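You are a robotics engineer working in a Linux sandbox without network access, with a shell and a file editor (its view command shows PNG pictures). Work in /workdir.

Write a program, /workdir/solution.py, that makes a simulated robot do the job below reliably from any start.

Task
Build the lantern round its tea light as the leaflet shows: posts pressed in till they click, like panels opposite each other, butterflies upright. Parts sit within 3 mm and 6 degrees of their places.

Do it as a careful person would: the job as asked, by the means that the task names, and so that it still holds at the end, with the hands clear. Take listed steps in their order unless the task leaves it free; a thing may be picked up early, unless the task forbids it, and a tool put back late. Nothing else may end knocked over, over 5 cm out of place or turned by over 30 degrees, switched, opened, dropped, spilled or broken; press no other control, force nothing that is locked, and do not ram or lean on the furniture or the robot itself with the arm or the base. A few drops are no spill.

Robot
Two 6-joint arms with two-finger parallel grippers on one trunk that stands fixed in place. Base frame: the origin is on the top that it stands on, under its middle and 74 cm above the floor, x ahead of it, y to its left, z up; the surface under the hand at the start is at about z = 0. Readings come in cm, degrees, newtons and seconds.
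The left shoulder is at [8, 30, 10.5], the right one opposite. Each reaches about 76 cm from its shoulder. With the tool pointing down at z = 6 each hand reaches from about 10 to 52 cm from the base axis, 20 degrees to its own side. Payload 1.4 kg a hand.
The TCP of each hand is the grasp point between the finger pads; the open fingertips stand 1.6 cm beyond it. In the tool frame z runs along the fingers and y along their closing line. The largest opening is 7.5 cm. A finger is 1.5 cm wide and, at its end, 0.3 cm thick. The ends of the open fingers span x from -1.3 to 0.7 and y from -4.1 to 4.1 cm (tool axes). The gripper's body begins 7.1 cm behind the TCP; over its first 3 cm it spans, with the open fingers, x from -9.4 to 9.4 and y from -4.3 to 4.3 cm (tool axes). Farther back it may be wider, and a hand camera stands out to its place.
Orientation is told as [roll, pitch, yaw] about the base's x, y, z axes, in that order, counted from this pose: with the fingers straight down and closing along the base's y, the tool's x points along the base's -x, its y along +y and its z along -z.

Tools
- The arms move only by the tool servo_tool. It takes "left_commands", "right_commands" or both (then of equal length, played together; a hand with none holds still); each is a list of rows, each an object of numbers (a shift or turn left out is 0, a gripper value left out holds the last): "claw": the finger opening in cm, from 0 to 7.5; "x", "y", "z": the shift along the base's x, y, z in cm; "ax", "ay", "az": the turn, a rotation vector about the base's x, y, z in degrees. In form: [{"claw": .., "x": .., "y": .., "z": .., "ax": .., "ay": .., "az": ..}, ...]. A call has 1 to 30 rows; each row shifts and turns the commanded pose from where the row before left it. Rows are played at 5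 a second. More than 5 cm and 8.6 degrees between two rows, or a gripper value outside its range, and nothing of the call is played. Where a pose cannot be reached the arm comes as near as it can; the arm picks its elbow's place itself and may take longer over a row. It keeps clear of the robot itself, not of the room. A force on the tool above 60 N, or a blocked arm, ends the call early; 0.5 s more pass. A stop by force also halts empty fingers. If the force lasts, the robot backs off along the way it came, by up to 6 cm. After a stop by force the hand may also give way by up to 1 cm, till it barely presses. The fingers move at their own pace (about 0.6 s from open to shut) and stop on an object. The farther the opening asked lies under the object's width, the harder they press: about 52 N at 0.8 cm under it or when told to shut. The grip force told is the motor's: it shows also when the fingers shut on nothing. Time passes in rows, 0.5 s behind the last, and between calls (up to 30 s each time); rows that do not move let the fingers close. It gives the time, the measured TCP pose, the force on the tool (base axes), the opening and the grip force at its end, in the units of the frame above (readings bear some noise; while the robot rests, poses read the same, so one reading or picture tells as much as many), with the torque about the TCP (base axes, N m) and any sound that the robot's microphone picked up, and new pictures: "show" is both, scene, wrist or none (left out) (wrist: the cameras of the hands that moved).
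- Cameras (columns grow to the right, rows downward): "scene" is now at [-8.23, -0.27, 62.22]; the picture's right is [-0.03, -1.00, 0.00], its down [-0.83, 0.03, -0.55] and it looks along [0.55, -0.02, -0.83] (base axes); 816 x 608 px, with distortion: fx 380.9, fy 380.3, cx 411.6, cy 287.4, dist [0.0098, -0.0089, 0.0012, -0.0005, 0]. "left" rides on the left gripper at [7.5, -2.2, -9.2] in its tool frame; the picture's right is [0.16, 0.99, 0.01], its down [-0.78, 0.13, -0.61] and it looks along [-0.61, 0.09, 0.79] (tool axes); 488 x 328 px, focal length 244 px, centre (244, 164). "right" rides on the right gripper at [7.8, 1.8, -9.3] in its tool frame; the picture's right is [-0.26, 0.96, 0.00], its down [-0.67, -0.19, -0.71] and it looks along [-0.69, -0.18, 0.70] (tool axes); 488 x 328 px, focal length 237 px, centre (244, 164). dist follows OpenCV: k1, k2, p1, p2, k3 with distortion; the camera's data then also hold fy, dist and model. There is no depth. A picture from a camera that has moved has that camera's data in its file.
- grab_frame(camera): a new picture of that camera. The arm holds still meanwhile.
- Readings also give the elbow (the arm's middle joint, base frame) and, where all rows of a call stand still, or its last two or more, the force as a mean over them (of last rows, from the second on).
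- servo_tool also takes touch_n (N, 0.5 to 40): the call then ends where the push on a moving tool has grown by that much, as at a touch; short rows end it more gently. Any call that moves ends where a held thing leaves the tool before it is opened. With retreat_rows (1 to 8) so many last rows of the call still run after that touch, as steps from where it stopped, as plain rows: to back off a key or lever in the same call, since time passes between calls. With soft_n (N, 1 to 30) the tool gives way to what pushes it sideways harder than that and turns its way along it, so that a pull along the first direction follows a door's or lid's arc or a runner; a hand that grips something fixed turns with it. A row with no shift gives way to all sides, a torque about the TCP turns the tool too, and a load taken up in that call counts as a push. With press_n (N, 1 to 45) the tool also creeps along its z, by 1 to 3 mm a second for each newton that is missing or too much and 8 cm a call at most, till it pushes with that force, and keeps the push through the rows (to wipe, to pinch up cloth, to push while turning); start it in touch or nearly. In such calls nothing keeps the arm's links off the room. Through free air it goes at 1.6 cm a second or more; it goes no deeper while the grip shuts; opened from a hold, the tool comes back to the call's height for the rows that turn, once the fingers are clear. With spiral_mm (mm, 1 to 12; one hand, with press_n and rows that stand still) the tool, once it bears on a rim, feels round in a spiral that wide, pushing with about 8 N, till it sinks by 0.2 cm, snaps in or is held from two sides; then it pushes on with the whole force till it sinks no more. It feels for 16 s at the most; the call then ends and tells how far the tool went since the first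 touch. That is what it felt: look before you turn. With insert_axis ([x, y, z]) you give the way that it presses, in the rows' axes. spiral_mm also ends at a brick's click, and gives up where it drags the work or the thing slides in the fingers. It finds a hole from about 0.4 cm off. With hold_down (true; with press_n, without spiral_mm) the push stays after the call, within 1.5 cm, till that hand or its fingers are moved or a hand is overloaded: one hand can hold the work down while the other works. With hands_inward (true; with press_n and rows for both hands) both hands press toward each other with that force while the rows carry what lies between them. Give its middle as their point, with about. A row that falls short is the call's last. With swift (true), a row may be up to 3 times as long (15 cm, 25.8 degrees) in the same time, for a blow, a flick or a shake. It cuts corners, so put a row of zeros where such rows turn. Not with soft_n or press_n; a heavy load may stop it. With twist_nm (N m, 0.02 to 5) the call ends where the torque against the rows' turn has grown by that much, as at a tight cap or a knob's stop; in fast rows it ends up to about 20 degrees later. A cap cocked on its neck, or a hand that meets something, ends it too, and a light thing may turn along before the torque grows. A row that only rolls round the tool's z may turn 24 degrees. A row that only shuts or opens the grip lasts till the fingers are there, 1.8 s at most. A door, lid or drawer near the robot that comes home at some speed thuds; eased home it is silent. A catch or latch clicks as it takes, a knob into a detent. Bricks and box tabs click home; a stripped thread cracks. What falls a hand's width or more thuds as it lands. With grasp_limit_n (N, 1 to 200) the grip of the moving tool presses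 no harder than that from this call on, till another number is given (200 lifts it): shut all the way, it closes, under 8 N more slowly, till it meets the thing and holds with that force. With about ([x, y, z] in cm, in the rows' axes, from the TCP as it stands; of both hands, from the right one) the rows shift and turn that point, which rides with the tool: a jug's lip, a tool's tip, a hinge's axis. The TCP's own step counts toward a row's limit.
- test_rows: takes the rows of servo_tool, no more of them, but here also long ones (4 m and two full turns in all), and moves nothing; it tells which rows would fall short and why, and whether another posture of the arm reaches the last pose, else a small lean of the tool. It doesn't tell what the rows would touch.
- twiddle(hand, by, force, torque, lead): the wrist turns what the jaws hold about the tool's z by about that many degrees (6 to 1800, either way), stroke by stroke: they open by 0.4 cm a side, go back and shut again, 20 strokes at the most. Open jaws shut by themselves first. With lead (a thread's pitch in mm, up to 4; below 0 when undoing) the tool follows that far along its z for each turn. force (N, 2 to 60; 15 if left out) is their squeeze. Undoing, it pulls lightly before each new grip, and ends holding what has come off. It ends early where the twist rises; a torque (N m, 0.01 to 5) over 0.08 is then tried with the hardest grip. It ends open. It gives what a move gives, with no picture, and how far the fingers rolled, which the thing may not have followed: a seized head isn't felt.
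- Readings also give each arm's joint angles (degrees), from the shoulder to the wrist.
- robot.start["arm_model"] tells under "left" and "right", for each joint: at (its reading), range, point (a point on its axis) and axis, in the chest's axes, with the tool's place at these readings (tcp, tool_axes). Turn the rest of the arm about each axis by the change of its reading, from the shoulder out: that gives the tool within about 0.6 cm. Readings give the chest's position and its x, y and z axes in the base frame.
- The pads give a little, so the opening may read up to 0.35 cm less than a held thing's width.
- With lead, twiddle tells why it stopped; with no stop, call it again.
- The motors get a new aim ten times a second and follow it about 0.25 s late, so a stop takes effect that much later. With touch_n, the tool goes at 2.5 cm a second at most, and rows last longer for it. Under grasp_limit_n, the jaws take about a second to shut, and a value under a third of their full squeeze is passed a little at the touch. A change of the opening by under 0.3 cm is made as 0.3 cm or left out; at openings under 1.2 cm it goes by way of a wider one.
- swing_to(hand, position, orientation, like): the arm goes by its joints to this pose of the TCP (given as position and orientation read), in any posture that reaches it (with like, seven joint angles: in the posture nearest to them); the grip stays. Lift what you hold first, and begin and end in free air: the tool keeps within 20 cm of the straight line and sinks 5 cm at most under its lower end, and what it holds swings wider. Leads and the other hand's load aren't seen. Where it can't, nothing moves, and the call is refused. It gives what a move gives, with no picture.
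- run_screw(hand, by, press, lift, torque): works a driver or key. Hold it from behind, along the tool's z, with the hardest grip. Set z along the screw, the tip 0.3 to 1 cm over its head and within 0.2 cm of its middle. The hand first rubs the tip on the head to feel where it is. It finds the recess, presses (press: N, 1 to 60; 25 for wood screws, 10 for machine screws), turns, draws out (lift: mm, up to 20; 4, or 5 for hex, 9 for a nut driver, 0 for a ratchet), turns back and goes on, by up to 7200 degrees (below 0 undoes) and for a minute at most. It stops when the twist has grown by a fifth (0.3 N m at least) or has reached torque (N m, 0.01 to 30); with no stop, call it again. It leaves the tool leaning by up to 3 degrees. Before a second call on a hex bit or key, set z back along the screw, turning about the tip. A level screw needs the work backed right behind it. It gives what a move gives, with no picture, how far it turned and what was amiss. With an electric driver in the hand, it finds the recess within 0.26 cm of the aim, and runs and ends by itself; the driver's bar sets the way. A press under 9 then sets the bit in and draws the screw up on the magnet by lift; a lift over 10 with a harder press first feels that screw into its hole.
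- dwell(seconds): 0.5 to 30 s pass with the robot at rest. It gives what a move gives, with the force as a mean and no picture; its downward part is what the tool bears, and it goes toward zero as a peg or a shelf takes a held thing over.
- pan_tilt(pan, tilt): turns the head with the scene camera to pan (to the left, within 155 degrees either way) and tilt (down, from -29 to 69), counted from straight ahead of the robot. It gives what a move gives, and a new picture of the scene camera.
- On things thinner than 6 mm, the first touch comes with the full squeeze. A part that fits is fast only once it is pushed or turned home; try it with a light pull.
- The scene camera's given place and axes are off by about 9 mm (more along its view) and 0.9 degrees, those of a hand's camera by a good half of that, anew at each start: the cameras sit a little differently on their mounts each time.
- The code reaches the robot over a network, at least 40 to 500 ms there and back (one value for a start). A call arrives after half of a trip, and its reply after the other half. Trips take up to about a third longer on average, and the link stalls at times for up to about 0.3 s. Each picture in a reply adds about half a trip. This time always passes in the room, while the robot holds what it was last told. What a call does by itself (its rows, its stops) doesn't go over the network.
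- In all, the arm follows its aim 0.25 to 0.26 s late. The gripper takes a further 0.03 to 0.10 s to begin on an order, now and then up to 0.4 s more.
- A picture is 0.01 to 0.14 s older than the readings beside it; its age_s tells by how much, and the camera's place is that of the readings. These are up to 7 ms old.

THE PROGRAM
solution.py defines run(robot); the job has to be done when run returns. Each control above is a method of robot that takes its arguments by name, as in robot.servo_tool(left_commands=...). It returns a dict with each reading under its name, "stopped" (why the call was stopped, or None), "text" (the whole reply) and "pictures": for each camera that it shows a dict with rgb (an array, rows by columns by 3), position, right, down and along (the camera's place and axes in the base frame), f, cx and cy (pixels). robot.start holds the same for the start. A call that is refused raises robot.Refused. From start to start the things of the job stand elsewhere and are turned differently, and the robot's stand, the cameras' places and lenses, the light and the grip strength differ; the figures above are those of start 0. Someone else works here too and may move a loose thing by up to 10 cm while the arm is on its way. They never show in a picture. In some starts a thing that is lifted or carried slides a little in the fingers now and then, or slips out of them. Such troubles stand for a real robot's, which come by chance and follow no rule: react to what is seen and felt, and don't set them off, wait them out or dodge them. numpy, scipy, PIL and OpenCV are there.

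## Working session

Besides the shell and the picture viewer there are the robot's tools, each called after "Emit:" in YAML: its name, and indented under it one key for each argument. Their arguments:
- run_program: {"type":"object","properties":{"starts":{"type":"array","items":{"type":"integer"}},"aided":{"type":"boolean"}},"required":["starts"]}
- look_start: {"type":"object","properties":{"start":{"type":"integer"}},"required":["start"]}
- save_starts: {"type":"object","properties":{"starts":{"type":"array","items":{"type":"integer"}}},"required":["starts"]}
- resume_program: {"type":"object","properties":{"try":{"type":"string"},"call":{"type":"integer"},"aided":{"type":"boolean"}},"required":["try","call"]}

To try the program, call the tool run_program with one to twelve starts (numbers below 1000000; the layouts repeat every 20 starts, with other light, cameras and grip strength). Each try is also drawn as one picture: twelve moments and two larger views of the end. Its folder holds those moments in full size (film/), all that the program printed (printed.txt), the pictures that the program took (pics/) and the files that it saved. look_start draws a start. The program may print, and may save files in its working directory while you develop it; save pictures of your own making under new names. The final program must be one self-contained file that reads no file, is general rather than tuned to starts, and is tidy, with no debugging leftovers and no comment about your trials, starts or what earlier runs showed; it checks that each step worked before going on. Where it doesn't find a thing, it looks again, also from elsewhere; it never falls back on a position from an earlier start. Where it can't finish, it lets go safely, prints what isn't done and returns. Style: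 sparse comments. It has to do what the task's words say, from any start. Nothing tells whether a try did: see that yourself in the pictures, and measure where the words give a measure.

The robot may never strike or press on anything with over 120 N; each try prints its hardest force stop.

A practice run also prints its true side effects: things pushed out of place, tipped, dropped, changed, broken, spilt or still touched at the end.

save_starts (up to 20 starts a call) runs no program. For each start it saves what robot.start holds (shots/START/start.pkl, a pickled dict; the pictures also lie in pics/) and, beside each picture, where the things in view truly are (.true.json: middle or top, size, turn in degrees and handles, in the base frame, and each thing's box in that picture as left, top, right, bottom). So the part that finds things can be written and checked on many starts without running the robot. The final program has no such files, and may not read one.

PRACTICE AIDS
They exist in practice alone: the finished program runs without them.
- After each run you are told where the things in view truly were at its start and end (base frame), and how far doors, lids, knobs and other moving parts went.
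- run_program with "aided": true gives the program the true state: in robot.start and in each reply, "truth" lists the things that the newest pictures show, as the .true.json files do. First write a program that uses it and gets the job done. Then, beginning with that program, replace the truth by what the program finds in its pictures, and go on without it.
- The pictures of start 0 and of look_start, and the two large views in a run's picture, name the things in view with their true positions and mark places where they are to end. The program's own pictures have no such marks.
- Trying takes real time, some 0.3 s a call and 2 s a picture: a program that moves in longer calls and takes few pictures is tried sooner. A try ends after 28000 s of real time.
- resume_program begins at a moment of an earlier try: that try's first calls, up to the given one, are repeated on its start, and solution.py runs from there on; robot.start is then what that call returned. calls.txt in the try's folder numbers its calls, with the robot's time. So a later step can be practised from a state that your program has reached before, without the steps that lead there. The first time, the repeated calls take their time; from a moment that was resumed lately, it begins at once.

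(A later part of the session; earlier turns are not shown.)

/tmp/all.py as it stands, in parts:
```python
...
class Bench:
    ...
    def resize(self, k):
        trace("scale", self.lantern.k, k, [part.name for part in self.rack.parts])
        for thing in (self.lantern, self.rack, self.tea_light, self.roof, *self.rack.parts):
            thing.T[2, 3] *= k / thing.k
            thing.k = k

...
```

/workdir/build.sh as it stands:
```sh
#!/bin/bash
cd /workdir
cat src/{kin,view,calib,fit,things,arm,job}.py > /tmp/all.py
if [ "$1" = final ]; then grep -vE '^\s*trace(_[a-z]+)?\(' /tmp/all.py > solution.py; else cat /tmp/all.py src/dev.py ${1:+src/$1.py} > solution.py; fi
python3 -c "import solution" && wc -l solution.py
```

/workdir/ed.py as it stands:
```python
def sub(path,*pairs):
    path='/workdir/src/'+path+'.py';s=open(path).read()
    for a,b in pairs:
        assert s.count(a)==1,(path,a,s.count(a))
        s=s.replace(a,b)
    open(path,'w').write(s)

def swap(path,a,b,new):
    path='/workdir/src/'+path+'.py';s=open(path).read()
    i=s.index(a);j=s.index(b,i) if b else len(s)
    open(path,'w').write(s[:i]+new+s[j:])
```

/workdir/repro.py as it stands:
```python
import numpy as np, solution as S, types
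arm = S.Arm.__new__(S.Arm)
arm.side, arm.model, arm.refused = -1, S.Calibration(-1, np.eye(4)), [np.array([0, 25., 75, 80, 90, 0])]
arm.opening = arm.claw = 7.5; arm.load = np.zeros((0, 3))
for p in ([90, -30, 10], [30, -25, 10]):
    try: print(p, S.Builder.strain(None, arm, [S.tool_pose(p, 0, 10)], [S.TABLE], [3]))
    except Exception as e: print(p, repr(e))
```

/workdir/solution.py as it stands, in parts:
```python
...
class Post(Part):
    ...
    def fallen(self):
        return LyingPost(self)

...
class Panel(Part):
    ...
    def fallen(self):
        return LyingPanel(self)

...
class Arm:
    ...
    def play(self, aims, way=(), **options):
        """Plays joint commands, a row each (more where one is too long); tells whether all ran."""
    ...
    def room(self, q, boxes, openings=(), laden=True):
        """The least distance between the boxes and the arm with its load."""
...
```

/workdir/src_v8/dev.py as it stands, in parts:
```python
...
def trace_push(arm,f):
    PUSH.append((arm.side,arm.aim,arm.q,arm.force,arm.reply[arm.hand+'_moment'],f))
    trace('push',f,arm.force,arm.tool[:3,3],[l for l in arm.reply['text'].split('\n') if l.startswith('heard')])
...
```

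```bash
cd /workdir && python3 - <<'EOF'
from ed import sub
sub('job',
("""        room = min(arm.room(q, boxes, openings, False) for q in joints) if free > 2.5 else 0
        stretch =""",
"""        room = min(arm.room(q, boxes, openings, False) for q in joints) if free > 2.5 else 0
        if room < 0.15:
            return np.inf
        stretch ="""),
("""        cost = 0.06 * max(0, 9 - free) ** 2 + 10 * max(0, 0.9 - room) ** 2 + stretch ** 2 + refusals
        return np.inf if room < 0.15 else cost
""",
"""        return 0.06 * max(0, 9 - free) ** 2 + 10 * max(0, 0.9 - room) ** 2 + stretch ** 2 + refusals
"""),
("""        lying = part.lying = part.lying or part.fallen()
""",
"""        lying = part.lying = part.lying or part.fallen()
        if part.origin is None:
            part.origin = part.T
"""),
("except (Failed, ValueError, self.robot.Refused) as trouble:", "except Exception as trouble:"))
sub('arm',
("""        done = self.play([*np.linspace(self.aim, aim, 4)[1:], aim, aim])
        trace_push(self, force)
        return done
""",
"""        trace_push(self, force)
        return self.play([*np.linspace(self.aim, aim, 4)[1:], aim, aim])
"""))
EOF
./build.sh final; python3 lint.py; python3 repro.py; grep -c trace solution.py; rm -rf src_v9; cp -r src src_v9; diff runs/031_start111/solution.py solution.py
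```

```text
2205 solution.py
never read [('run', 2191), ('_', 493)]
default never passed __init__ k
[90, -30, 10] inf
[30, -25, 10] 0.3756250000000899
0
1436,1437c1436
<         done = self.play([*np.linspace(self.aim, aim, 4)[1:], aim, aim])
<         return done
---
>         return self.play([*np.linspace(self.aim, aim, 4)[1:], aim, aim])
1700a1700,1701
>         if room < 0.15:
>             return np.inf
1703,1704c1704
<         cost = 0.06 * max(0, 9 - free) ** 2 + 10 * max(0, 0.9 - room) ** 2 + stretch ** 2 + refusals
<         return np.inf if room < 0.15 else cost
---
>         return 0.06 * max(0, 9 - free) ** 2 + 10 * max(0, 0.9 - room) ** 2 + stretch ** 2 + refusals
2000a2001,2002
>         if part.origin is None:
>             part.origin = part.T
2134c2136
<             except (Failed, ValueError, self.robot.Refused) as trouble:
---
>             except Exception as trouble:
```

Emit:
run_program:
  starts: [111,125,126,127,128,129,130,131,132,133,134,135]

```text
start 111: the program ran to its end; ended at 1025 s after 511 calls; force stops 0; side effects: none; picture: runs/032_start111/film.png
truly, at the start (base frame, cm): square lantern base middle [29.4, -3.9, 0.9], turned -25.0 degrees; teal butterfly panel middle [12.6, 14.7, 5.2], turned -80.0 degrees; purple flower panel middle [16.6, 15.4, 5.2], turned -80.0 degrees; teal butterfly panel middle [20.7, 16.1, 5.2], turned -80.0 degrees; purple flower panel middle [24.7, 16.8, 5.2], turned -80.0 degrees; white wax tea light middle [22.4, -32.1, 1.7], turned 43.0 degrees; lantern roof middle [32.9, -26.4, 3.7], turned -142.0 degrees; grooved post middle [13.6, 7.7, 5.2], turned -31.0 degrees; grooved post middle [17.6, 8.4, 5.2], turned 176.0 degrees; grooved post middle [21.7, 9.1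, 5.2], turned 139.0 degrees; grooved post middle [25.7, 9.8, 5.2], turned -84.0 degrees; roof board middle [27.2, -25.2, 0.5], turned -67.0 degrees; pink napkin middle [35.1, -54.6, 1.5], its own corners [[32.0, -58.3, 0.0], [25.7, -53.4, 0.0], [29.4, -44.5, 0.0], [47.6, -61.0, 0.0]], 32% lying open; panel rack middle [18.8, 13.4, 1.1], turned -80.0 degrees; lantern leaflet middle [48.6, 0.1, 12.8], turned -69.0 degrees
truly, at the end (base frame, cm): square lantern base middle [29.3, -3.8, 0.9], turned -26.0 degrees; teal butterfly panel middle [26.0, -2.2, 5.6], turned -116.0 degrees; purple flower panel middle [30.9, -0.5, 5.6], turned -26.0 degrees; teal butterfly panel middle [32.7, -5.4, 5.6], turned -116.0 degrees; purple flower panel middle [27.7, -7.2, 5.6], turned -26.0 degrees; lantern roof middle [29.4, -3.9, 12.2], turned -116.0 degrees; grooved post middle [34.3, -2.1, 5.3], turned -26.0 degrees; grooved post middle [31.1, -8.8, 5.3], turned 154.0 degrees; grooved post middle [27.6, 1.1, 5.3], turned 155.0 degrees; grooved post middle [24.4, -5.5, 5.3], turned -116.0 degrees; pink napkin middle [35.1, -54.6, 1.5], its own corners [[32.0, -58.3, 0.0], [25.7, -53.4, 0.0], [29.4, -44.5, 0.0], [47.6, -61.0, 0.0]], 32% lying open; roof board middle [27.2, -25.2, 0.5], turned -67.0 degrees; panel rack middle [18.8, 13.4, 1.1], turned -80.0 degrees
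The lantern is built.

start 125: the program ran to its end; ended at 1010 s after 517 calls; force stops 0; side effects: none; picture: runs/032_start125/film.png
truly, at the start (base frame, cm): square lantern base middle [20.5, -12.8, 0.3], turned 77.0 degrees; teal butterfly panel middle [22.3, 12.7, 4.4], turned -99.0 degrees; purple flower panel middle [26.1, 12.1, 4.4], turned -99.0 degrees; teal butterfly panel middle [30.0, 11.6, 4.4], turned -99.0 degrees; purple flower panel middle [33.8, 11.0, 4.4], turned -99.0 degrees; white wax tea light middle [14.5, -29.9, 1.3], turned -19.0 degrees; lantern roof middle [26.3, -34.0, 3.2], turned 91.0 degrees; grooved post middle [21.1, 6.2, 4.4], turned 178.0 degrees; grooved post middle [24.9, 5.6, 4.4], turned -12.0 degrees; grooved post middle [28.7, 5.0, 4.4], turned -161.0 degrees; grooved post middle [32.6, 4.4, 4.4], turned -116.0 degrees; roof board middle [22.1, -29.5, 0.0], turned -97.0 degrees; lantern leaflet middle [51.9, -9.6, 12.6], turned -95.0 degrees; panel rack middle [27.5, 9.7, 0.5], turned -99.0 degrees; pink napkin middle [20.7, -61.1, 1.0], its own corners [[16.5, -63.6, -0.5], [12.2, -56.8, -0.5], [18.7, -49.7, -0.5], [30.3, -71.3, -0.5]], 32% lying open
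truly, at the end (base frame, cm): square lantern base middle [20.5, -12.8, 0.3], turned 76.0 degrees; teal butterfly panel middle [19.6, -16.2, 4.8], turned 166.0 degrees; purple flower panel middle [23.9, -13.6, 4.8], turned -104.0 degrees; teal butterfly panel middle [21.3, -9.3, 4.8], turned -14.0 degrees; purple flower panel middle [17.0, -11.8, 4.8], turned -104.0 degrees; lantern roof middle [20.4, -12.8, 11.1], turned 166.0 degrees; grooved post middle [23.0, -17.0, 4.5], turned -104.0 degrees; grooved post middle [24.7, -10.2, 4.5], turned 75.0 degrees; grooved post middle [16.2, -15.3, 4.5], turned 166.0 degrees; grooved post middle [17.9, -8.5, 4.5], turned -104.0 degrees; roof board middle [22.1, -29.5, 0.0], turned -97.0 degrees; pink napkin middle [20.7, -61.1, 1.0], its own corners [[16.5, -63.6, -0.5], [12.2, -56.8, -0.5], [18.7, -49.7, -0.5], [30.3, -71.3, -0.5]], 32% lying open; panel rack middle [27.5, 9.7, 0.5], turned -99.0 degrees; lantern leaflet middle [51.9, -9.6, 12.6], turned -95.0 degrees
The lantern is built.

start 126: the program ran to its end; ended at 834 s after 436 calls; force stops 0; side effects: none; picture: runs/032_start126/film.png
truly, at the start (base frame, cm): square lantern base middle [22.6, -3.8, 0.0], turned -51.0 degrees; teal butterfly panel middle [22.6, 16.2, 4.1], turned -103.0 degrees; purple flower panel middle [26.4, 15.3, 4.1], turned -103.0 degrees; teal butterfly panel middle [30.4, 14.3, 4.1], turned -103.0 degrees; purple flower panel middle [33.8, 13.5, 4.1], turned -103.0 degrees; white wax tea light middle [15.8, -15.4, 0.9], turned 29.0 degrees; lantern roof middle [25.7, -18.8, 2.7], turned 25.0 degrees; grooved post middle [21.1, 9.7, 4.1], turned 86.0 degrees; grooved post middle [24.8, 8.8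, 4.1], turned 93.0 degrees; grooved post middle [28.6, 7.9, 4.1], turned 140.0 degrees; grooved post middle [32.4, 7.0, 4.1], turned 82.0 degrees; roof board middle [22.7, -18.8, -0.4], turned -87.0 degrees; lantern leaflet middle [48.2, -16.4, 11.8], turned -97.0 degrees; panel rack middle [27.8, 12.7, 0.2], turned -103.0 degrees; pink napkin middle [15.8, -55.1, 0.7], its own corners [[11.4, -57.2, -0.8], [7.7, -50.1, -0.8], [14.7, -43.6, -0.8], [24.6, -66.1, -0.8]], 32% lying open
truly, at the end (base frame, cm): square lantern base middle [22.6, -3.8, 0.0], turned -51.0 degrees; teal butterfly panel middle [24.8, -6.5, 4.5], turned -140.0 degrees; purple flower panel middle [19.8, -6.1, 4.5], turned -51.0 degrees; teal butterfly panel middle [20.3, -1.1, 4.5], turned -141.0 degrees; purple flower panel middle [25.3, -1.6, 4.5], turned -51.0 degrees; lantern roof middle [22.5, -3.9, 10.8], turned 39.0 degrees; grooved post middle [27.5, -4.3, 4.2], turned 129.0 degrees; grooved post middle [22.1, -8.8, 4.2], turned 129.0 degrees; grooved post middle [17.6, -3.3, 4.2], turned -141.0 degrees; grooved post middle [23.1, 1.1, 4.2], turned 40.0 degrees; pink napkin middle [15.8, -55.1, 0.7], its own corners [[11.4, -57.2, -0.8], [7.7, -50.1, -0.8], [14.7, -43.6, -0.8], [24.6, -66.1, -0.8]], 32% lying open; roof board middle [22.7, -18.8, -0.4], turned -87.0 degrees; panel rack middle [27.7, 12.7, 0.2], turned -103.0 degrees; lantern leaflet middle [48.2, -16.4, 11.8], turned -97.0 degrees
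The lantern is built.

start 127: the program ran to its end; ended at 1011 s after 594 calls; force stops 0; side effects: none; picture: runs/032_start127/film.png
truly, at the start (base frame, cm): square lantern base middle [30.5, -13.5, 0.6], turned 11.0 degrees; teal butterfly panel middle [28.9, 10.4, 4.7], turned -114.0 degrees; purple flower panel middle [32.7, 8.7, 4.7], turned -114.0 degrees; teal butterfly panel middle [36.1, 7.2, 4.7], turned -114.0 degrees; purple flower panel middle [39.8, 5.5, 4.7], turned -114.0 degrees; white wax tea light middle [23.4, -27.6, 1.4], turned -126.0 degrees; lantern roof middle [34.0, -30.5, 3.3], turned -141.0 degrees; grooved post middle [26.2, 4.2, 4.7], turned 130.0 degrees; grooved post middle [29.8, 2.6, 4.7], turned -154.0 degrees; grooved post middle [33.3, 1.1, 4.7], turned -83.0 degrees; grooved post middle [36.9, -0.5, 4.7], turned 36.0 degrees; roof board middle [29.0, -29.6, 0.2], turned -99.0 degrees; lantern leaflet middle [58.2, -15.1, 12.1], turned -92.0 degrees; panel rack middle [33.4, 6.0, 0.8], turned -114.0 degrees; pink napkin middle [26.6, -64.2, 1.2], its own corners [[22.4, -66.7, -0.3], [18.0, -60.0, -0.3], [24.4, -52.8, -0.3], [36.3, -74.3, -0.3]], 32% lying open
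truly, at the end (base frame, cm): square lantern base middle [30.5, -13.5, 0.6], turned 11.0 degrees; teal butterfly panel middle [29.8, -10.0, 5.1], turned -168.0 degrees; purple flower panel middle [27.0, -14.2, 5.1], turned -79.0 degrees; lantern roof middle [30.5, -13.5, 11.4], turned -169.0 degrees; grooved post middle [27.7, -17.6, 4.8], turned 101.0 degrees; grooved post middle [33.3, -9.3, 4.8], turned -79.0 degrees; grooved post middle [26.3, -10.7, 4.8], turned 11.0 degrees; roof board middle [29.0, -29.6, 0.2], turned -99.0 degrees; pink napkin middle [26.6, -64.2, 1.2], its own corners [[22.4, -66.7, -0.3], [18.0, -60.0, -0.3], [24.4, -52.8, -0.3], [36.3, -74.3, -0.3]], 32% lying open; panel rack middle [30.7, 3.3, 0.8], turned -135.0 degrees; lantern leaflet middle [58.2, -15.1, 12.1], turned -92.0 degrees
The lantern is built.

start 128: the program ran to its end; ended at 904 s after 537 calls; force stops 0; side effects: none; picture: runs/032_start128/film.png
truly, at the start (base frame, cm): square lantern base middle [17.4, -9.8, 0.8], turned -177.0 degrees; teal butterfly panel middle [17.0, 13.6, 5.1], turned -103.0 degrees; purple flower panel middle [24.9, 11.7, 5.1], turned -103.0 degrees; teal butterfly panel middle [21.0, 12.6, 5.1], turned -103.0 degrees; purple flower panel middle [28.5, 10.8, 5.1], turned -103.0 degrees; white wax tea light middle [15.3, -32.4, 1.7], turned 102.0 degrees; lantern roof middle [31.1, -30.8, 3.4], turned -90.0 degrees; grooved post middle [15.2, 6.8, 5.1], turned 131.0 degrees; grooved post middle [19.2, 5.9, 5.1], turned 25.0 degrees; grooved post middle [23.1, 4.9, 5.1], turned 97.0 degrees; grooved post middle [27.1, 4.0, 5.1], turned -160.0 degrees; roof board middle [22.0, -27.7, 0.4], turned -92.0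 degrees; panel rack middle [22.2, 9.9, 0.9], turned -103.0 degrees; lantern leaflet middle [44.4, 0.3, 12.7], turned -90.0 degrees; pink napkin middle [23.3, -61.3, 1.4], its own corners [[19.5, -64.3, -0.1], [14.3, -58.2, -0.1], [19.8, -50.2, -0.1], [34.2, -70.2, -0.1]], 32% lying open
truly, at the end (base frame, cm): square lantern base middle [17.5, -9.8, 0.8], turned -177.0 degrees; teal butterfly panel middle [13.7, -10.0, 5.4], turned -87.0 degrees; lantern roof middle [17.5, -9.8, 12.0], turned 3.0 degrees; grooved post middle [13.6, -6.3, 5.1], turned 2.0 degrees; grooved post middle [20.9, -5.9, 5.1], turned -177.0 degrees; grooved post middle [14.0, -13.6, 5.1], turned -177.0 degrees; pink napkin middle [23.3, -61.3, 1.4], its own corners [[19.5, -64.3, -0.1], [14.3, -58.2, -0.1], [19.8, -50.2, -0.1], [34.2, -70.2, -0.1]], 32% lying open; roof board middle [22.0, -27.7, 0.4], turned -92.0 degrees; panel rack middle [22.2, 10.0, 0.9], turned -103.0 degrees
The lantern is built.

start 129: the program ran to its end; ended at 1600 s after 943 calls; force stops 0; side effects: none; picture: runs/032_start129/film.png
truly, at the start (base frame, cm): square lantern base middle [26.3, -6.1, 0.4], turned -13.0 degrees; teal butterfly panel middle [27.8, 15.9, 4.8], turned -107.0 degrees; purple flower panel middle [31.8, 14.7, 4.8], turned -107.0 degrees; teal butterfly panel middle [35.9, 13.5, 4.8], turned -107.0 degrees; purple flower panel middle [39.9, 12.3, 4.8], turned -107.0 degrees; white wax tea light middle [27.1, -25.8, 1.4], turned 37.0 degrees; lantern roof middle [35.6, -21.8, 3.4], turned -171.0 degrees; grooved post middle [25.5, 9.1, 4.8], turned 19.0 degrees; grooved post middle [29.5, 7.9, 4.8], turned 106.0 degrees; grooved post middle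 [33.6, 6.7, 4.8], turned -149.0 degrees; grooved post middle [37.6, 5.5, 4.8], turned -152.0 degrees; roof board middle [30.0, -22.5, 0.0], turned -91.0 degrees; panel rack middle [32.9, 11.9, 0.5], turned -107.0 degrees; lantern leaflet middle [55.1, 4.9, 11.9], turned -89.0 degrees; pink napkin middle [30.0, -57.4, 0.9], its own corners [[26.0, -60.2, -0.6], [21.2, -53.7, -0.6], [27.2, -46.1, -0.6], [40.3, -66.9, -0.6]], 32% lying open
truly, at the end (base frame, cm): square lantern base middle [26.3, -6.1, 0.4], turned -13.0 degrees; teal butterfly panel middle [25.5, -9.8, 5.2], turned 167.0 degrees; purple flower panel middle [31.0, 15.0, 4.8], turned -107.0 degrees; teal butterfly panel middle [27.1, -2.4, 5.2], turned -12.0 degrees; purple flower panel middle [38.9, 12.3, 5.4], turned -108.0 degrees; white wax tea light middle [26.3, -6.2, 1.7], turned 72.0 degrees; lantern roof middle [35.6, -21.8, 3.4], turned -171.0 degrees; grooved post middle [29.2, -10.6, 4.9], turned 78.0 degrees; grooved post middle [30.9, -3.2, 4.9], turned 167.0 degrees; grooved post middle [21.8, -9.0, 4.9], turned 167.0 degrees; grooved post middle [23.5, -1.6, 4.9], turned 167.0 degrees; pink napkin middle [30.0, -57.4, 0.9], its own corners [[26.0, -60.2, -0.6], [21.2, -53.7, -0.6], [27.2, -46.1, -0.6], [40.3, -66.9, -0.6]], 32% lying open; roof board middle [30.0, -22.5, 0.0], turned -91.0 degrees; panel rack middle [32.6, 12.0, 0.5], turned -107.0 degrees
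Stopped: the purple panel is no longer where it was. Not built in: purple panel, purple panel, roof.

start 130: the program ran to its end; ended at 1281 s after 640 calls; force stops 0; side effects: none; picture: runs/032_start130/film.png
truly, at the start (base frame, cm): square lantern base middle [29.3, 1.1, 0.4], turned 151.0 degrees; teal butterfly panel middle [26.0, 23.6, 4.5], turned -101.0 degrees; purple flower panel middle [29.8, 22.9, 4.5], turned -101.0 degrees; teal butterfly panel middle [33.6, 22.2, 4.5], turned -101.0 degrees; purple flower panel middle [37.4, 21.4, 4.5], turned -101.0 degrees; white wax tea light middle [20.4, -18.6, 1.2], turned 54.0 degrees; lantern roof middle [34.2, -23.1, 2.9], turned -94.0 degrees; grooved post middle [24.5, 17.1, 4.5], turned 160.0 degrees; grooved post middle [28.3, 16.4, 4.5], turned -48.0 degrees; grooved post middle [32.2, 15.6, 4.5], turned 44.0 degrees; grooved post middle [36.0, 14.9, 4.5], turned 88.0 degrees; panel rack middle [31.1, 20.4, 0.5], turned -101.0 degrees; roof board middle [28.0, -18.6, 0.0], turned -90.0 degrees; pink napkin middle [26.6, -49.9, 1.0], its own corners [[22.5, -52.5, -0.5], [18.0, -45.9, -0.5], [24.2, -38.6, -0.5], [36.6, -59.7, -0.5]], 32% lying open; lantern leaflet middle [53.4, 2.2, 11.8], turned -87.0 degrees
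truly, at the end (base frame, cm): square lantern base middle [29.3, 1.0, 0.4], turned 151.0 degrees; teal butterfly panel middle [32.4, -0.7, 4.8], turned 61.0 degrees; purple flower panel middle [27.6, -2.1, 4.8], turned -29.0 degrees; teal butterfly panel middle [26.3, 2.8, 4.8], turned -118.0 degrees; purple flower panel middle [31.1, 4.1, 4.8], turned -29.0 degrees; lantern roof middle [29.4, 1.1, 11.1], turned -29.0 degrees; grooved post middle [30.7, -3.8, 4.5], turned 152.0 degrees; grooved post middle [28.0, 5.8, 4.5], turned 61.0 degrees; grooved post middle [24.6, -0.4, 4.5], turned 61.0 degrees; grooved post middle [34.1, 2.4, 4.5], turned 61.0 degrees; pink napkin middle [26.6, -49.9, 1.0], its own corners [[22.5, -52.5, -0.5], [18.0, -45.9, -0.5], [24.2, -38.6, -0.5], [36.6, -59.7, -0.5]], 32% lying open; panel rack middle [31.1, 20.4, 0.5], turned -101.0 degrees; roof board middle [28.0, -18.6, 0.0], turned -90.0 degrees
The lantern is built.

start 131: the program ran to its end; ended at 972 s after 506 calls; force stops 0; side effects: none; picture: runs/032_start131/film.png
truly, at the start (base frame, cm): square lantern base middle [29.4, -3.9, 0.9], turned -25.0 degrees; teal butterfly panel middle [12.6, 14.7, 5.2], turned -80.0 degrees; purple flower panel middle [16.6, 15.4, 5.2], turned -80.0 degrees; teal butterfly panel middle [20.7, 16.1, 5.2], turned -80.0 degrees; purple flower panel middle [24.7, 16.8, 5.2], turned -80.0 degrees; white wax tea light middle [22.4, -32.1, 1.7], turned 43.0 degrees; lantern roof middle [32.9, -26.4, 3.7], turned -142.0 degrees; grooved post middle [13.6, 7.7, 5.2], turned -31.0 degrees; grooved post middle [17.6, 8.4, 5.2], turned 176.0 degrees; grooved post middle [21.7, 9.1, 5.2], turned 139.0 degrees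; grooved post middle [25.7, 9.8, 5.2], turned -84.0 degrees; roof board middle [27.2, -25.2, 0.5], turned -67.0 degrees; pink napkin middle [35.1, -54.6, 1.5], its own corners [[32.0, -58.3, 0.0], [25.7, -53.4, 0.0], [29.4, -44.5, 0.0], [47.6, -61.0, 0.0]], 32% lying open; panel rack middle [18.8, 13.4, 1.1], turned -80.0 degrees; lantern leaflet middle [48.6, 0.1, 12.8], turned -69.0 degrees
truly, at the end (base frame, cm): square lantern base middle [29.4, -3.9, 0.9], turned -25.0 degrees; teal butterfly panel middle [32.7, -5.5, 5.6], turned -115.0 degrees; purple flower panel middle [30.9, -0.5, 5.6], turned -25.0 degrees; teal butterfly panel middle [26.0, -2.3, 5.6], turned -115.0 degrees; purple flower panel middle [27.8, -7.2, 5.6], turned -25.0 degrees; lantern roof middle [29.3, -3.9, 12.2], turned -115.0 degrees; grooved post middle [27.6, 1.1, 5.3], turned -25.0 degrees; grooved post middle [24.4, -5.6, 5.3], turned 155.0 degrees; grooved post middle [34.3, -2.1, 5.3], turned 155.0 degrees; grooved post middle [31.1, -8.8, 5.3], turned -115.0 degrees; pink napkin middle [35.1, -54.6, 1.5], its own corners [[32.0, -58.3, 0.0], [25.7, -53.4, 0.0], [29.4, -44.5, 0.0], [47.6, -61.0, 0.0]], 32% lying open; roof board middle [27.2, -25.2, 0.5], turned -67.0 degrees; panel rack middle [18.9, 13.4, 1.1], turned -80.0 degrees
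The lantern is built.

start 132: the program ran to its end; ended at 861 s after 432 calls; force stops 0; side effects: none; picture: runs/032_start132/film.png
truly, at the start (base frame, cm): square lantern base middle [27.0, -9.3, 0.6], turned 72.0 degrees; teal butterfly panel middle [24.3, 10.4, 4.9], turned -95.0 degrees; purple flower panel middle [28.3, 10.1, 4.9], turned -95.0 degrees; teal butterfly panel middle [32.6, 9.7, 4.9], turned -95.0 degrees; purple flower panel middle [36.7, 9.3, 4.9], turned -95.0 degrees; white wax tea light middle [27.7, -22.5, 1.6], turned 101.0 degrees; lantern roof middle [38.4, -30.1, 3.6], turned 89.0 degrees; grooved post middle [23.6, 3.5, 4.9], turned -116.0 degrees; grooved post middle [27.7, 3.1, 4.9], turned -30.0 degrees; grooved post middle [31.8, 2.7, 4.9], turned 71.0 degrees; grooved post middle [35.8, 2.3, 4.9], turned 22.0 degrees; roof board middle [33.7, -25.3, 0.3], turned -76.0 degrees; panel rack middle [30.1, 7.6, 0.8], turned -95.0 degrees; lantern leaflet middle [57.7, -5.7, 12.2], turned -72.0 degrees; pink napkin middle [40.2, -60.7, 1.2], its own corners [[36.7, -64.1, -0.3], [30.9, -58.6, -0.3], [35.3, -50.1, -0.3], [52.0, -68.1, -0.3]], 32% lying open
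truly, at the end (base frame, cm): square lantern base middle [27.0, -9.3, 0.6], turned 72.0 degrees; teal butterfly panel middle [30.5, -10.4, 5.3], turned -108.0 degrees; purple flower panel middle [25.8, -12.8, 5.3], turned 162.0 degrees; teal butterfly panel middle [23.6, -8.0, 5.3], turned -108.0 degrees; purple flower panel middle [28.1, -5.8, 5.3], turned -18.0 degrees; lantern roof middle [27.1, -9.2, 11.9], turned 161.0 degrees; grooved post middle [29.4, -13.9, 5.0], turned -108.0 degrees; grooved post middle [24.7, -4.6, 5.0], turned -18.0 degrees; grooved post middle [22.3, -11.6, 5.0], turned 162.0 degrees; grooved post middle [31.7, -6.9, 5.0], turned 72.0 degrees; roof board middle [33.7, -25.3, 0.3], turned -76.0 degrees; pink napkin middle [40.2, -60.7, 1.2], its own corners [[36.7, -64.1, -0.3], [30.9, -58.6, -0.3], [35.3, -50.1, -0.3], [52.0, -68.1, -0.3]], 32% lying open; panel rack middle [30.1, 7.6, 0.8], turned -95.0 degrees
The lantern is built.

start 133: the program ran to its end; ended at 929 s after 447 calls; force stops 0; side effects: none; picture: runs/032_start133/film.png
truly, at the start (base frame, cm): square lantern base middle [27.4, -2.8, 0.6], turned -76.0 degrees; teal butterfly panel middle [21.2, 21.4, 4.7], turned -67.0 degrees; purple flower panel middle [24.6, 22.9, 4.7], turned -67.0 degrees; teal butterfly panel middle [28.3, 24.4, 4.7], turned -67.0 degrees; purple flower panel middle [31.9, 25.9, 4.7], turned -67.0 degrees; white wax tea light middle [33.3, -20.4, 1.5], turned -48.0 degrees; lantern roof middle [43.1, -14.7, 3.4], turned 4.0 degrees; grooved post middle [23.6, 15.1, 4.7], turned -42.0 degrees; grooved post middle [27.2, 16.6, 4.7], turned 46.0 degrees; grooved post middle [30.8, 18.1, 4.7], turned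 -136.0 degrees; grooved post middle [34.5, 19.6, 4.7], turned 55.0 degrees; roof board middle [36.9, -16.8, 0.2], turned -78.0 degrees; panel rack middle [27.3, 21.5, 0.7], turned -67.0 degrees; pink napkin middle [44.9, -47.8, 1.2], its own corners [[41.8, -51.6, -0.3], [35.4, -46.7, -0.3], [39.0, -37.8, -0.3], [57.4, -54.1, -0.3]], 32% lying open; lantern leaflet middle [58.9, 0.4, 12.3], turned -77.0 degrees
truly, at the end (base frame, cm): square lantern base middle [27.4, -2.8, 0.6], turned -76.0 degrees; teal butterfly panel middle [28.2, -6.3, 5.1], turned -166.0 degrees; purple flower panel middle [30.8, -1.9, 5.1], turned -76.0 degrees; teal butterfly panel middle [26.5, 0.6, 5.1], turned 14.0 degrees; purple flower panel middle [23.9, -3.6, 5.1], turned -76.0 degrees; lantern roof middle [27.4, -2.8, 11.4], turned 14.0 degrees; grooved post middle [31.7, -5.4, 4.8], turned 13.0 degrees; grooved post middle [24.8, -7.1, 4.8], turned 104.0 degrees; grooved post middle [23.1, -0.2, 4.8], turned -166.0 degrees; grooved post middle [30.0, 1.5, 4.8], turned -76.0 degrees; pink napkin middle [44.9, -47.8, 1.2], its own corners [[41.8, -51.6, -0.3], [35.4, -46.7, -0.3], [39.0, -37.8, -0.3], [57.4, -54.1, -0.3]], 32% lying open; panel rack middle [27.4, 21.6, 0.7], turned -68.0 degrees; roof board middle [36.9, -16.8, 0.2], turned -78.0 degrees
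The lantern is built.

start 134: the program ran to its end; ended at 793 s after 401 calls; force stops 0; side effects: none; picture: runs/032_start134/film.png
truly, at the start (base frame, cm): square lantern base middle [28.0, -4.9, 0.0], turned 11.0 degrees; teal butterfly panel middle [16.5, 11.3, 4.2], turned -75.0 degrees; purple flower panel middle [20.4, 12.4, 4.2], turned -75.0 degrees; teal butterfly panel middle [24.3, 13.4, 4.2], turned -75.0 degrees; purple flower panel middle [28.2, 14.5, 4.2], turned -75.0 degrees; white wax tea light middle [28.0, -17.4, 1.0], turned 94.0 degrees; lantern roof middle [38.8, -16.0, 2.5], turned -48.0 degrees; grooved post middle [18.1, 4.6, 4.2], turned -23.0 degrees; grooved post middle [22.0, 5.6, 4.2], turned 159.0 degrees; grooved post middle [25.9, 6.7, 4.2], turned 67.0 degrees; grooved post middle [29.8, 7.7, 4.2], turned 118.0 degrees; roof board middle [31.8, -21.3, -0.4], turned -95.0 degrees; panel rack middle [22.8, 10.6, 0.1], turned -75.0 degrees; pink napkin middle [39.0, -56.2, 0.6], its own corners [[35.8, -59.9, -0.9], [29.5, -55.0, -0.9], [33.3, -46.1, -0.9], [51.5, -62.6, -0.9]], 32% lying open; lantern leaflet middle [54.5, -1.2, 11.7], turned -83.0 degrees
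truly, at the end (base frame, cm): square lantern base middle [28.0, -4.9, 0.0], turned 11.0 degrees; teal butterfly panel middle [27.3, -1.3, 4.6], turned -169.0 degrees; purple flower panel middle [31.5, -4.3, 4.6], turned -79.0 degrees; teal butterfly panel middle [28.6, -8.5, 4.6], turned -169.0 degrees; purple flower panel middle [24.4, -5.6, 4.6], turned -80.0 degrees; white wax tea light middle [28.0, -4.9, 1.2], turned 32.0 degrees; lantern roof middle [28.0, -5.0, 11.1], turned -79.0 degrees; grooved post middle [32.2, -7.8, 4.3], turned -169.0 degrees; grooved post middle [25.1, -9.2, 4.3], turned 10.0 degrees; grooved post middle [23.7, -2.0, 4.3], turned 101.0 degrees; grooved post middle [30.9, -0.6, 4.3], turned 100.0 degrees; pink napkin middle [39.0, -56.2, 0.6], its own corners [[35.8, -59.9, -0.9], [29.5, -55.0, -0.9], [33.3, -46.1, -0.9], [51.5, -62.6, -0.9]], 32% lying open; roof board middle [31.8, -21.3, -0.4], turned -95.0 degrees; panel rack middle [22.4, 10.6, 0.1], turned -75.0 degrees
The lantern is built.

start 135: the program ran to its end; ended at 1116 s after 591 calls; force stops 0; side effects: none; picture: runs/032_start135/film.png
truly, at the start (base frame, cm): square lantern base middle [28.2, -2.7, 0.3], turned -92.0 degrees; teal butterfly panel middle [18.0, 12.5, 4.5], turned -78.0 degrees; purple flower panel middle [21.9, 13.4, 4.5], turned -78.0 degrees; teal butterfly panel middle [25.8, 14.2, 4.5], turned -78.0 degrees; purple flower panel middle [29.7, 15.0, 4.5], turned -78.0 degrees; white wax tea light middle [19.9, -21.6, 1.2], turned 4.0 degrees; lantern roof middle [22.1, -33.4, 2.8], turned 17.0 degrees; grooved post middle [19.2, 5.8, 4.5], turned 175.0 degrees; grooved post middle [23.1, 6.6, 4.5], turned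 -68.0 degrees; grooved post middle [27.0, 7.5, 4.5], turned 50.0 degrees; grooved post middle [30.9, 8.3, 4.5], turned 174.0 degrees; roof board middle [26.7, -25.4, -0.1], turned -87.0 degrees; lantern leaflet middle [50.1, -9.0, 12.5], turned -86.0 degrees; panel rack middle [24.1, 11.5, 0.5], turned -78.0 degrees; pink napkin middle [34.0, -57.8, 0.9], its own corners [[30.6, -61.2, -0.6], [24.7, -55.7, -0.6], [29.2, -47.2, -0.6], [45.9, -65.3, -0.6]], 32% lying open
truly, at the end (base frame, cm): square lantern base middle [28.2, -2.7, 0.3], turned -91.0 degrees; teal butterfly panel middle [28.2, -6.2, 4.9], turned 179.0 degrees; purple flower panel middle [31.8, -2.8, 4.9], turned -91.0 degrees; teal butterfly panel middle [28.3, 0.9, 4.9], turned -1.0 degrees; purple flower panel middle [24.6, -2.5, 4.9], turned -91.0 degrees; lantern roof middle [28.2, -2.7, 11.3], turned 179.0 degrees; grooved post middle [31.9, 0.9, 4.6], turned 178.0 degrees; grooved post middle [31.7, -6.3, 4.6], turned -91.0 degrees; grooved post middle [24.7, 1.0, 4.6], turned -2.0 degrees; grooved post middle [24.5, -6.2, 4.6], turned -90.0 degrees; pink napkin middle [34.0, -57.8, 0.9], its own corners [[30.6, -61.2, -0.6], [24.7, -55.7, -0.6], [29.2, -47.2, -0.6], [45.9, -65.3, -0.6]], 32% lying open; roof board middle [26.7, -25.4, -0.1], turned -87.0 degrees; panel rack middle [24.1, 11.5, 0.5], turned -78.0 degrees; lantern leaflet middle [50.1, -9.0, 12.5], turned -86.0 degrees
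The lantern is built.
```

View /workdir/runs/032_start129/film.png

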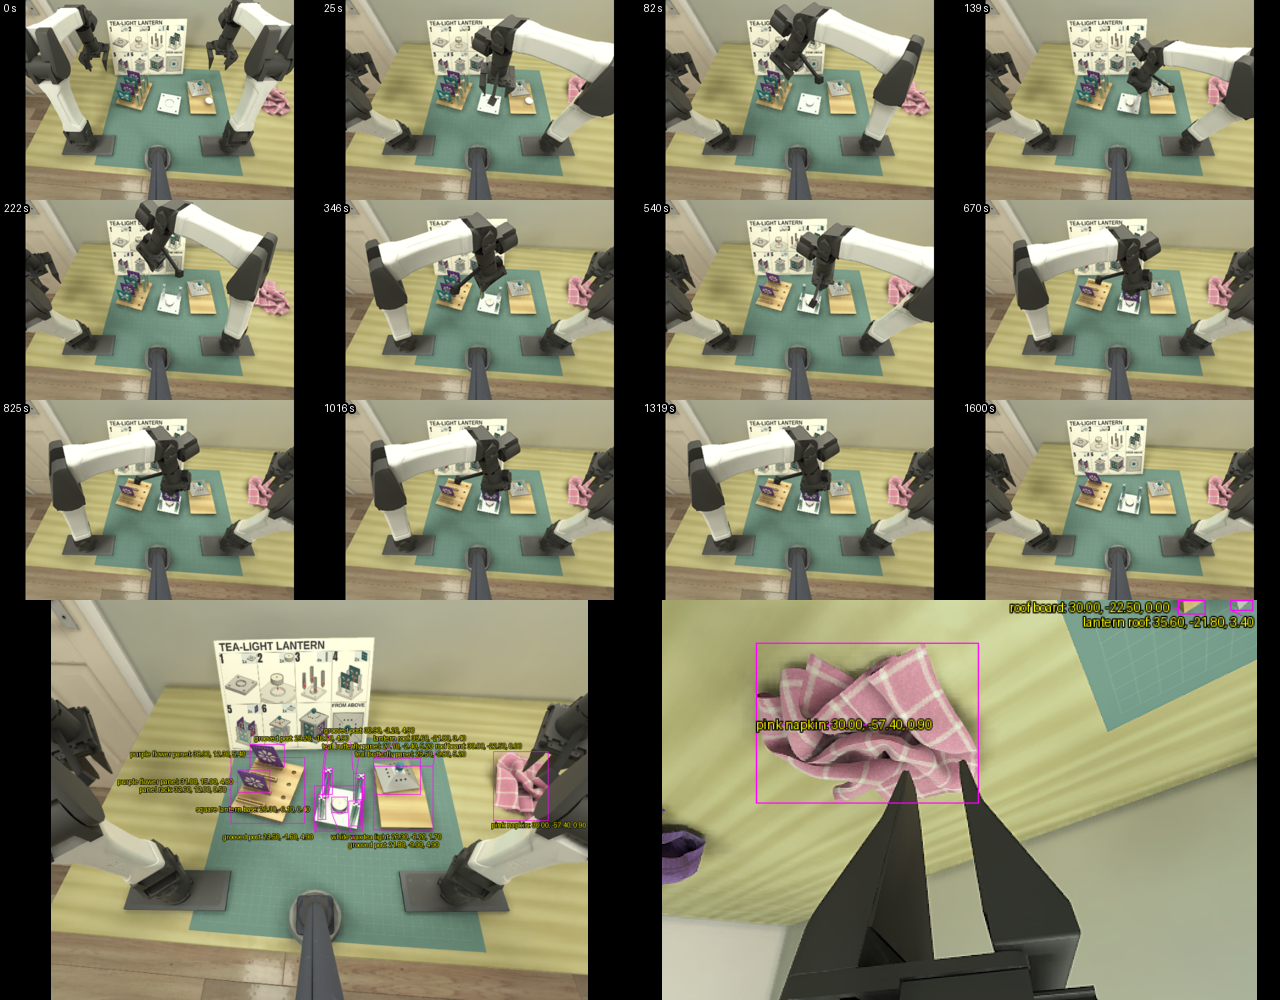

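View /workdir/runs/032_start127/film.png

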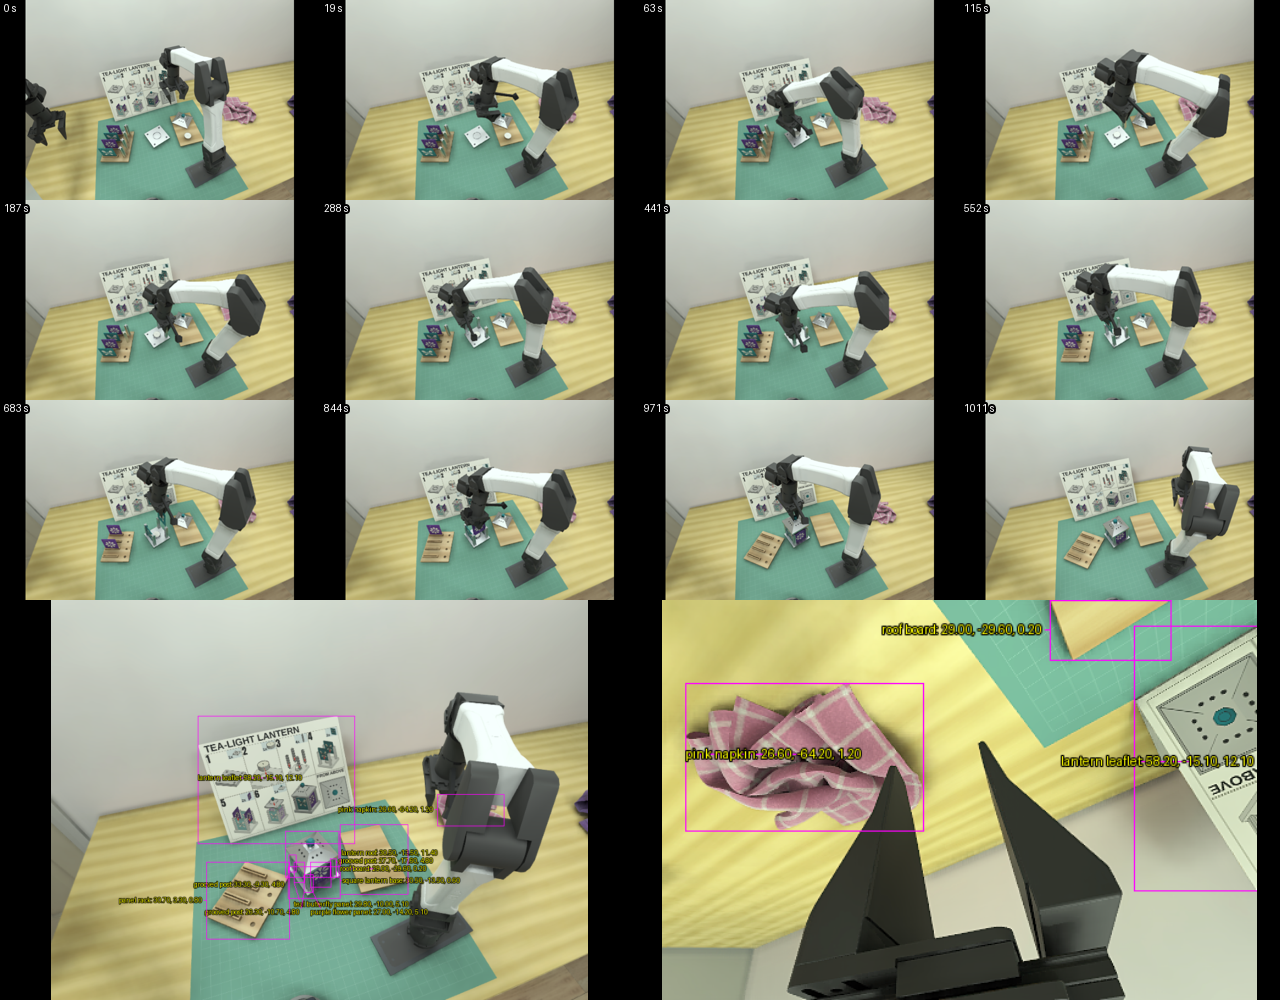

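```bash
cd /workdir; cp solution.py final_v9.py; for s in 129 127; do ls runs/032_start$s/pics | grep png | tr '\n' ' ' | sed 's/.png//g;s/_left/L/g;s/_right/R/g;s/_scene/S/g'; echo; done; cat v1.py
```

```text
000L 000R 000S 001S 002L 003R 004S 005S 006S 007S 013R 016R 019R 022R 023S 025R 028R 030R 038R 041R 044R 047R 053R 057R 060R 062R 069R 080R 083R 087R 090R 1000L 1002L 1004L 103R 107R 109R 112R 114R 127R 130R 134R 136R 149R 152R 155R 157R 160R 173R 175R 184R 186R 196R 200R 203L 206L 208L 210L 212L 216L 225L 228L 234L 239L 241L 253L 257L 259L 261L 269L 271L 279L 282L 291L 294L 299R 302R 310R 312R 322R 325R 335R 338R 343L 346L 356L 358L 374L 381L 397L 400L 411L 418L 421L 431L 447L 458L 466L 482L 483L 489L 491L 502L 506L 510L 528L 533L 536L 541L 544L 549L 551L 556L 558L 561L 579L 594L 610L 618L 621L 638L 641L 647L 649L 657L 662L 665L 683L 687L 702L 705L 723L 738L 753L 769L 784L 787L 792L 794L 799L 801L 805L 820L 823L 830L 832L 834L 836L 838L 844L 847L 863L 869L 884L 889L 891L 893L 895L 899L 901L 903L 905L 908L 923L 945L 947L 949L 951L 955L 957L 959L 961L 965L 968L 970L 972L 976L 978L 980L 983L 987L 989L 992L 994L 998L 
000L 000R 000S 001S 002L 003R 004S 005S 006S 007S 013R 016R 020R 023R 024S 026R 029R 033R 039R 042R 050R 053R 059R 063R 066R 069R 074R 080R 083R 087R 089R 100R 104R 106R 109R 115R 117R 127R 134R 138R 145R 148R 159R 163R 165R 168R 173R 175R 183R 188R 191R 209R 226R 242R 258R 274R 276R 286R 289R 291R 294R 298R 300R 305R 308R 311R 316R 318R 320R 330R 334R 336R 339R 350R 352R 369R 373R 375R 385R 388R 390R 393R 403R 405R 421R 437R 453R 468R 484R 486R 495R 498R 501R 505R 525R 527R 535R 550R 552R 562R 565R 567R 570R 581R 583R 591R 595R 597R 607R 608S 611R 613R 615R 621R 623R 624S 635R 636S 638R 639S 641R 642S 647R 
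from lib import *
# usage: v1.py rundir i j k ... : montage of logged views with the models drawn in
def draw(o,k=1.6):
    v=mk(o);segs=[]
    cls={c.__name__:c for c in (Leaflet,Lantern,Rack,Post,TeaLight,Roof)}
    for c,n,T,kk,w in o['things']:
        t=Panel(T,kk,n.split()[-2]) if 'Panel' in c else cls[c.replace('Lying','')](T,kk)
        if 'Lying' in c: t=t.fallen()
        for f,e in t.edges(apply(inv(T),v.eye)/kk):
            e=apply(T,e*kk)
            segs+=[s[:2] for s in e if ((s[:2]-v.eye)@v.T[:3,2]>1).all()]
    return crop(v,(v.w/2,v.h/2),v.w/2,v.h/2,k*488/v.w,segs)
if __name__=='__main__':
    L=pickle.load(open(f'runs/{sys.argv[1]}/log.pkl','rb'))
    ims=[cv2.resize(draw(L[int(i)]),(640,430)) for i in sys.argv[2:]]
    for im,i in zip(ims,sys.argv[2:]): cv2.putText(im,i,(5,25),0,0.9,(0,255,255),2)
    while len(ims)%2 and len(ims)>1: ims.append(ims[0]*0)
    cv2.imwrite('v/a.png',np.vstack([np.hstack(ims[i:i+2]) for i in range(0,len(ims),2)]))
```

```bash
cd /workdir && cat > mont.py <<'EOF'
import sys,glob,cv2,numpy as np
out,run=sys.argv[1:3];ims=[]
for n in sys.argv[3:]:
    f=sorted(glob.glob(f'runs/{run}/pics/{n}_*.png'))[0]
    im=cv2.resize(cv2.imread(f),(640,430));cv2.putText(im,n,(5,25),0,0.9,(0,255,255),2);ims.append(im)
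while len(ims)%2: ims.append(ims[0]*0)
cv2.imwrite(f'v/{out}.png',np.vstack([np.hstack(ims[i:i+2]) for i in range(0,len(ims),2)]))
EOF
python3 mont.py m127 032_start127 565 567 570 581 583 591; python3 mont.py m129 032_start129 421 431 447 466 482 506; grep -n "" runs/032_start127/calls.txt | sed -n 505,545p
```

```text
505:505 854.2 s servo_tool
506:506 856.3 s servo_tool
507:507 859.6 s servo_tool
508:508 860.5 s servo_tool
509:509 861.6 s swing_to
510:510 865.4 s servo_tool
511:511 866.2 s servo_tool
512:512 869.1 s servo_tool
513:513 870.0 s servo_tool
514:514 871.7 s servo_tool
515:515 877.4 s servo_tool
516:516 878.3 s servo_tool
517:517 879.9 s servo_tool
518:518 881.5 s servo_tool
519:519 883.0 s servo_tool
520:520 884.5 s servo_tool
521:521 886.0 s servo_tool
522:522 887.5 s servo_tool
523:523 889.6 s servo_tool
524:524 891.7 s servo_tool
525:525 896.0 s servo_tool
526:526 896.9 s servo_tool
527:527 901.3 s servo_tool
528:528 902.2 s servo_tool
529:529 904.2 s servo_tool
530:530 905.7 s servo_tool
531:531 907.2 s servo_tool
532:532 908.7 s servo_tool
533:533 910.2 s servo_tool
534:534 911.7 s servo_tool
535:535 913.2 s servo_tool
536:536 914.1 s servo_tool
537:537 915.9 s servo_tool
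538:538 917.4 s servo_tool
539:539 918.9 s servo_tool
540:540 919.8 s servo_tool
541:541 921.9 s servo_tool
542:542 922.8 s servo_tool
543:543 924.8 s servo_tool
544:544 926.4 s servo_tool
545:545 928.1 s servo_tool
```

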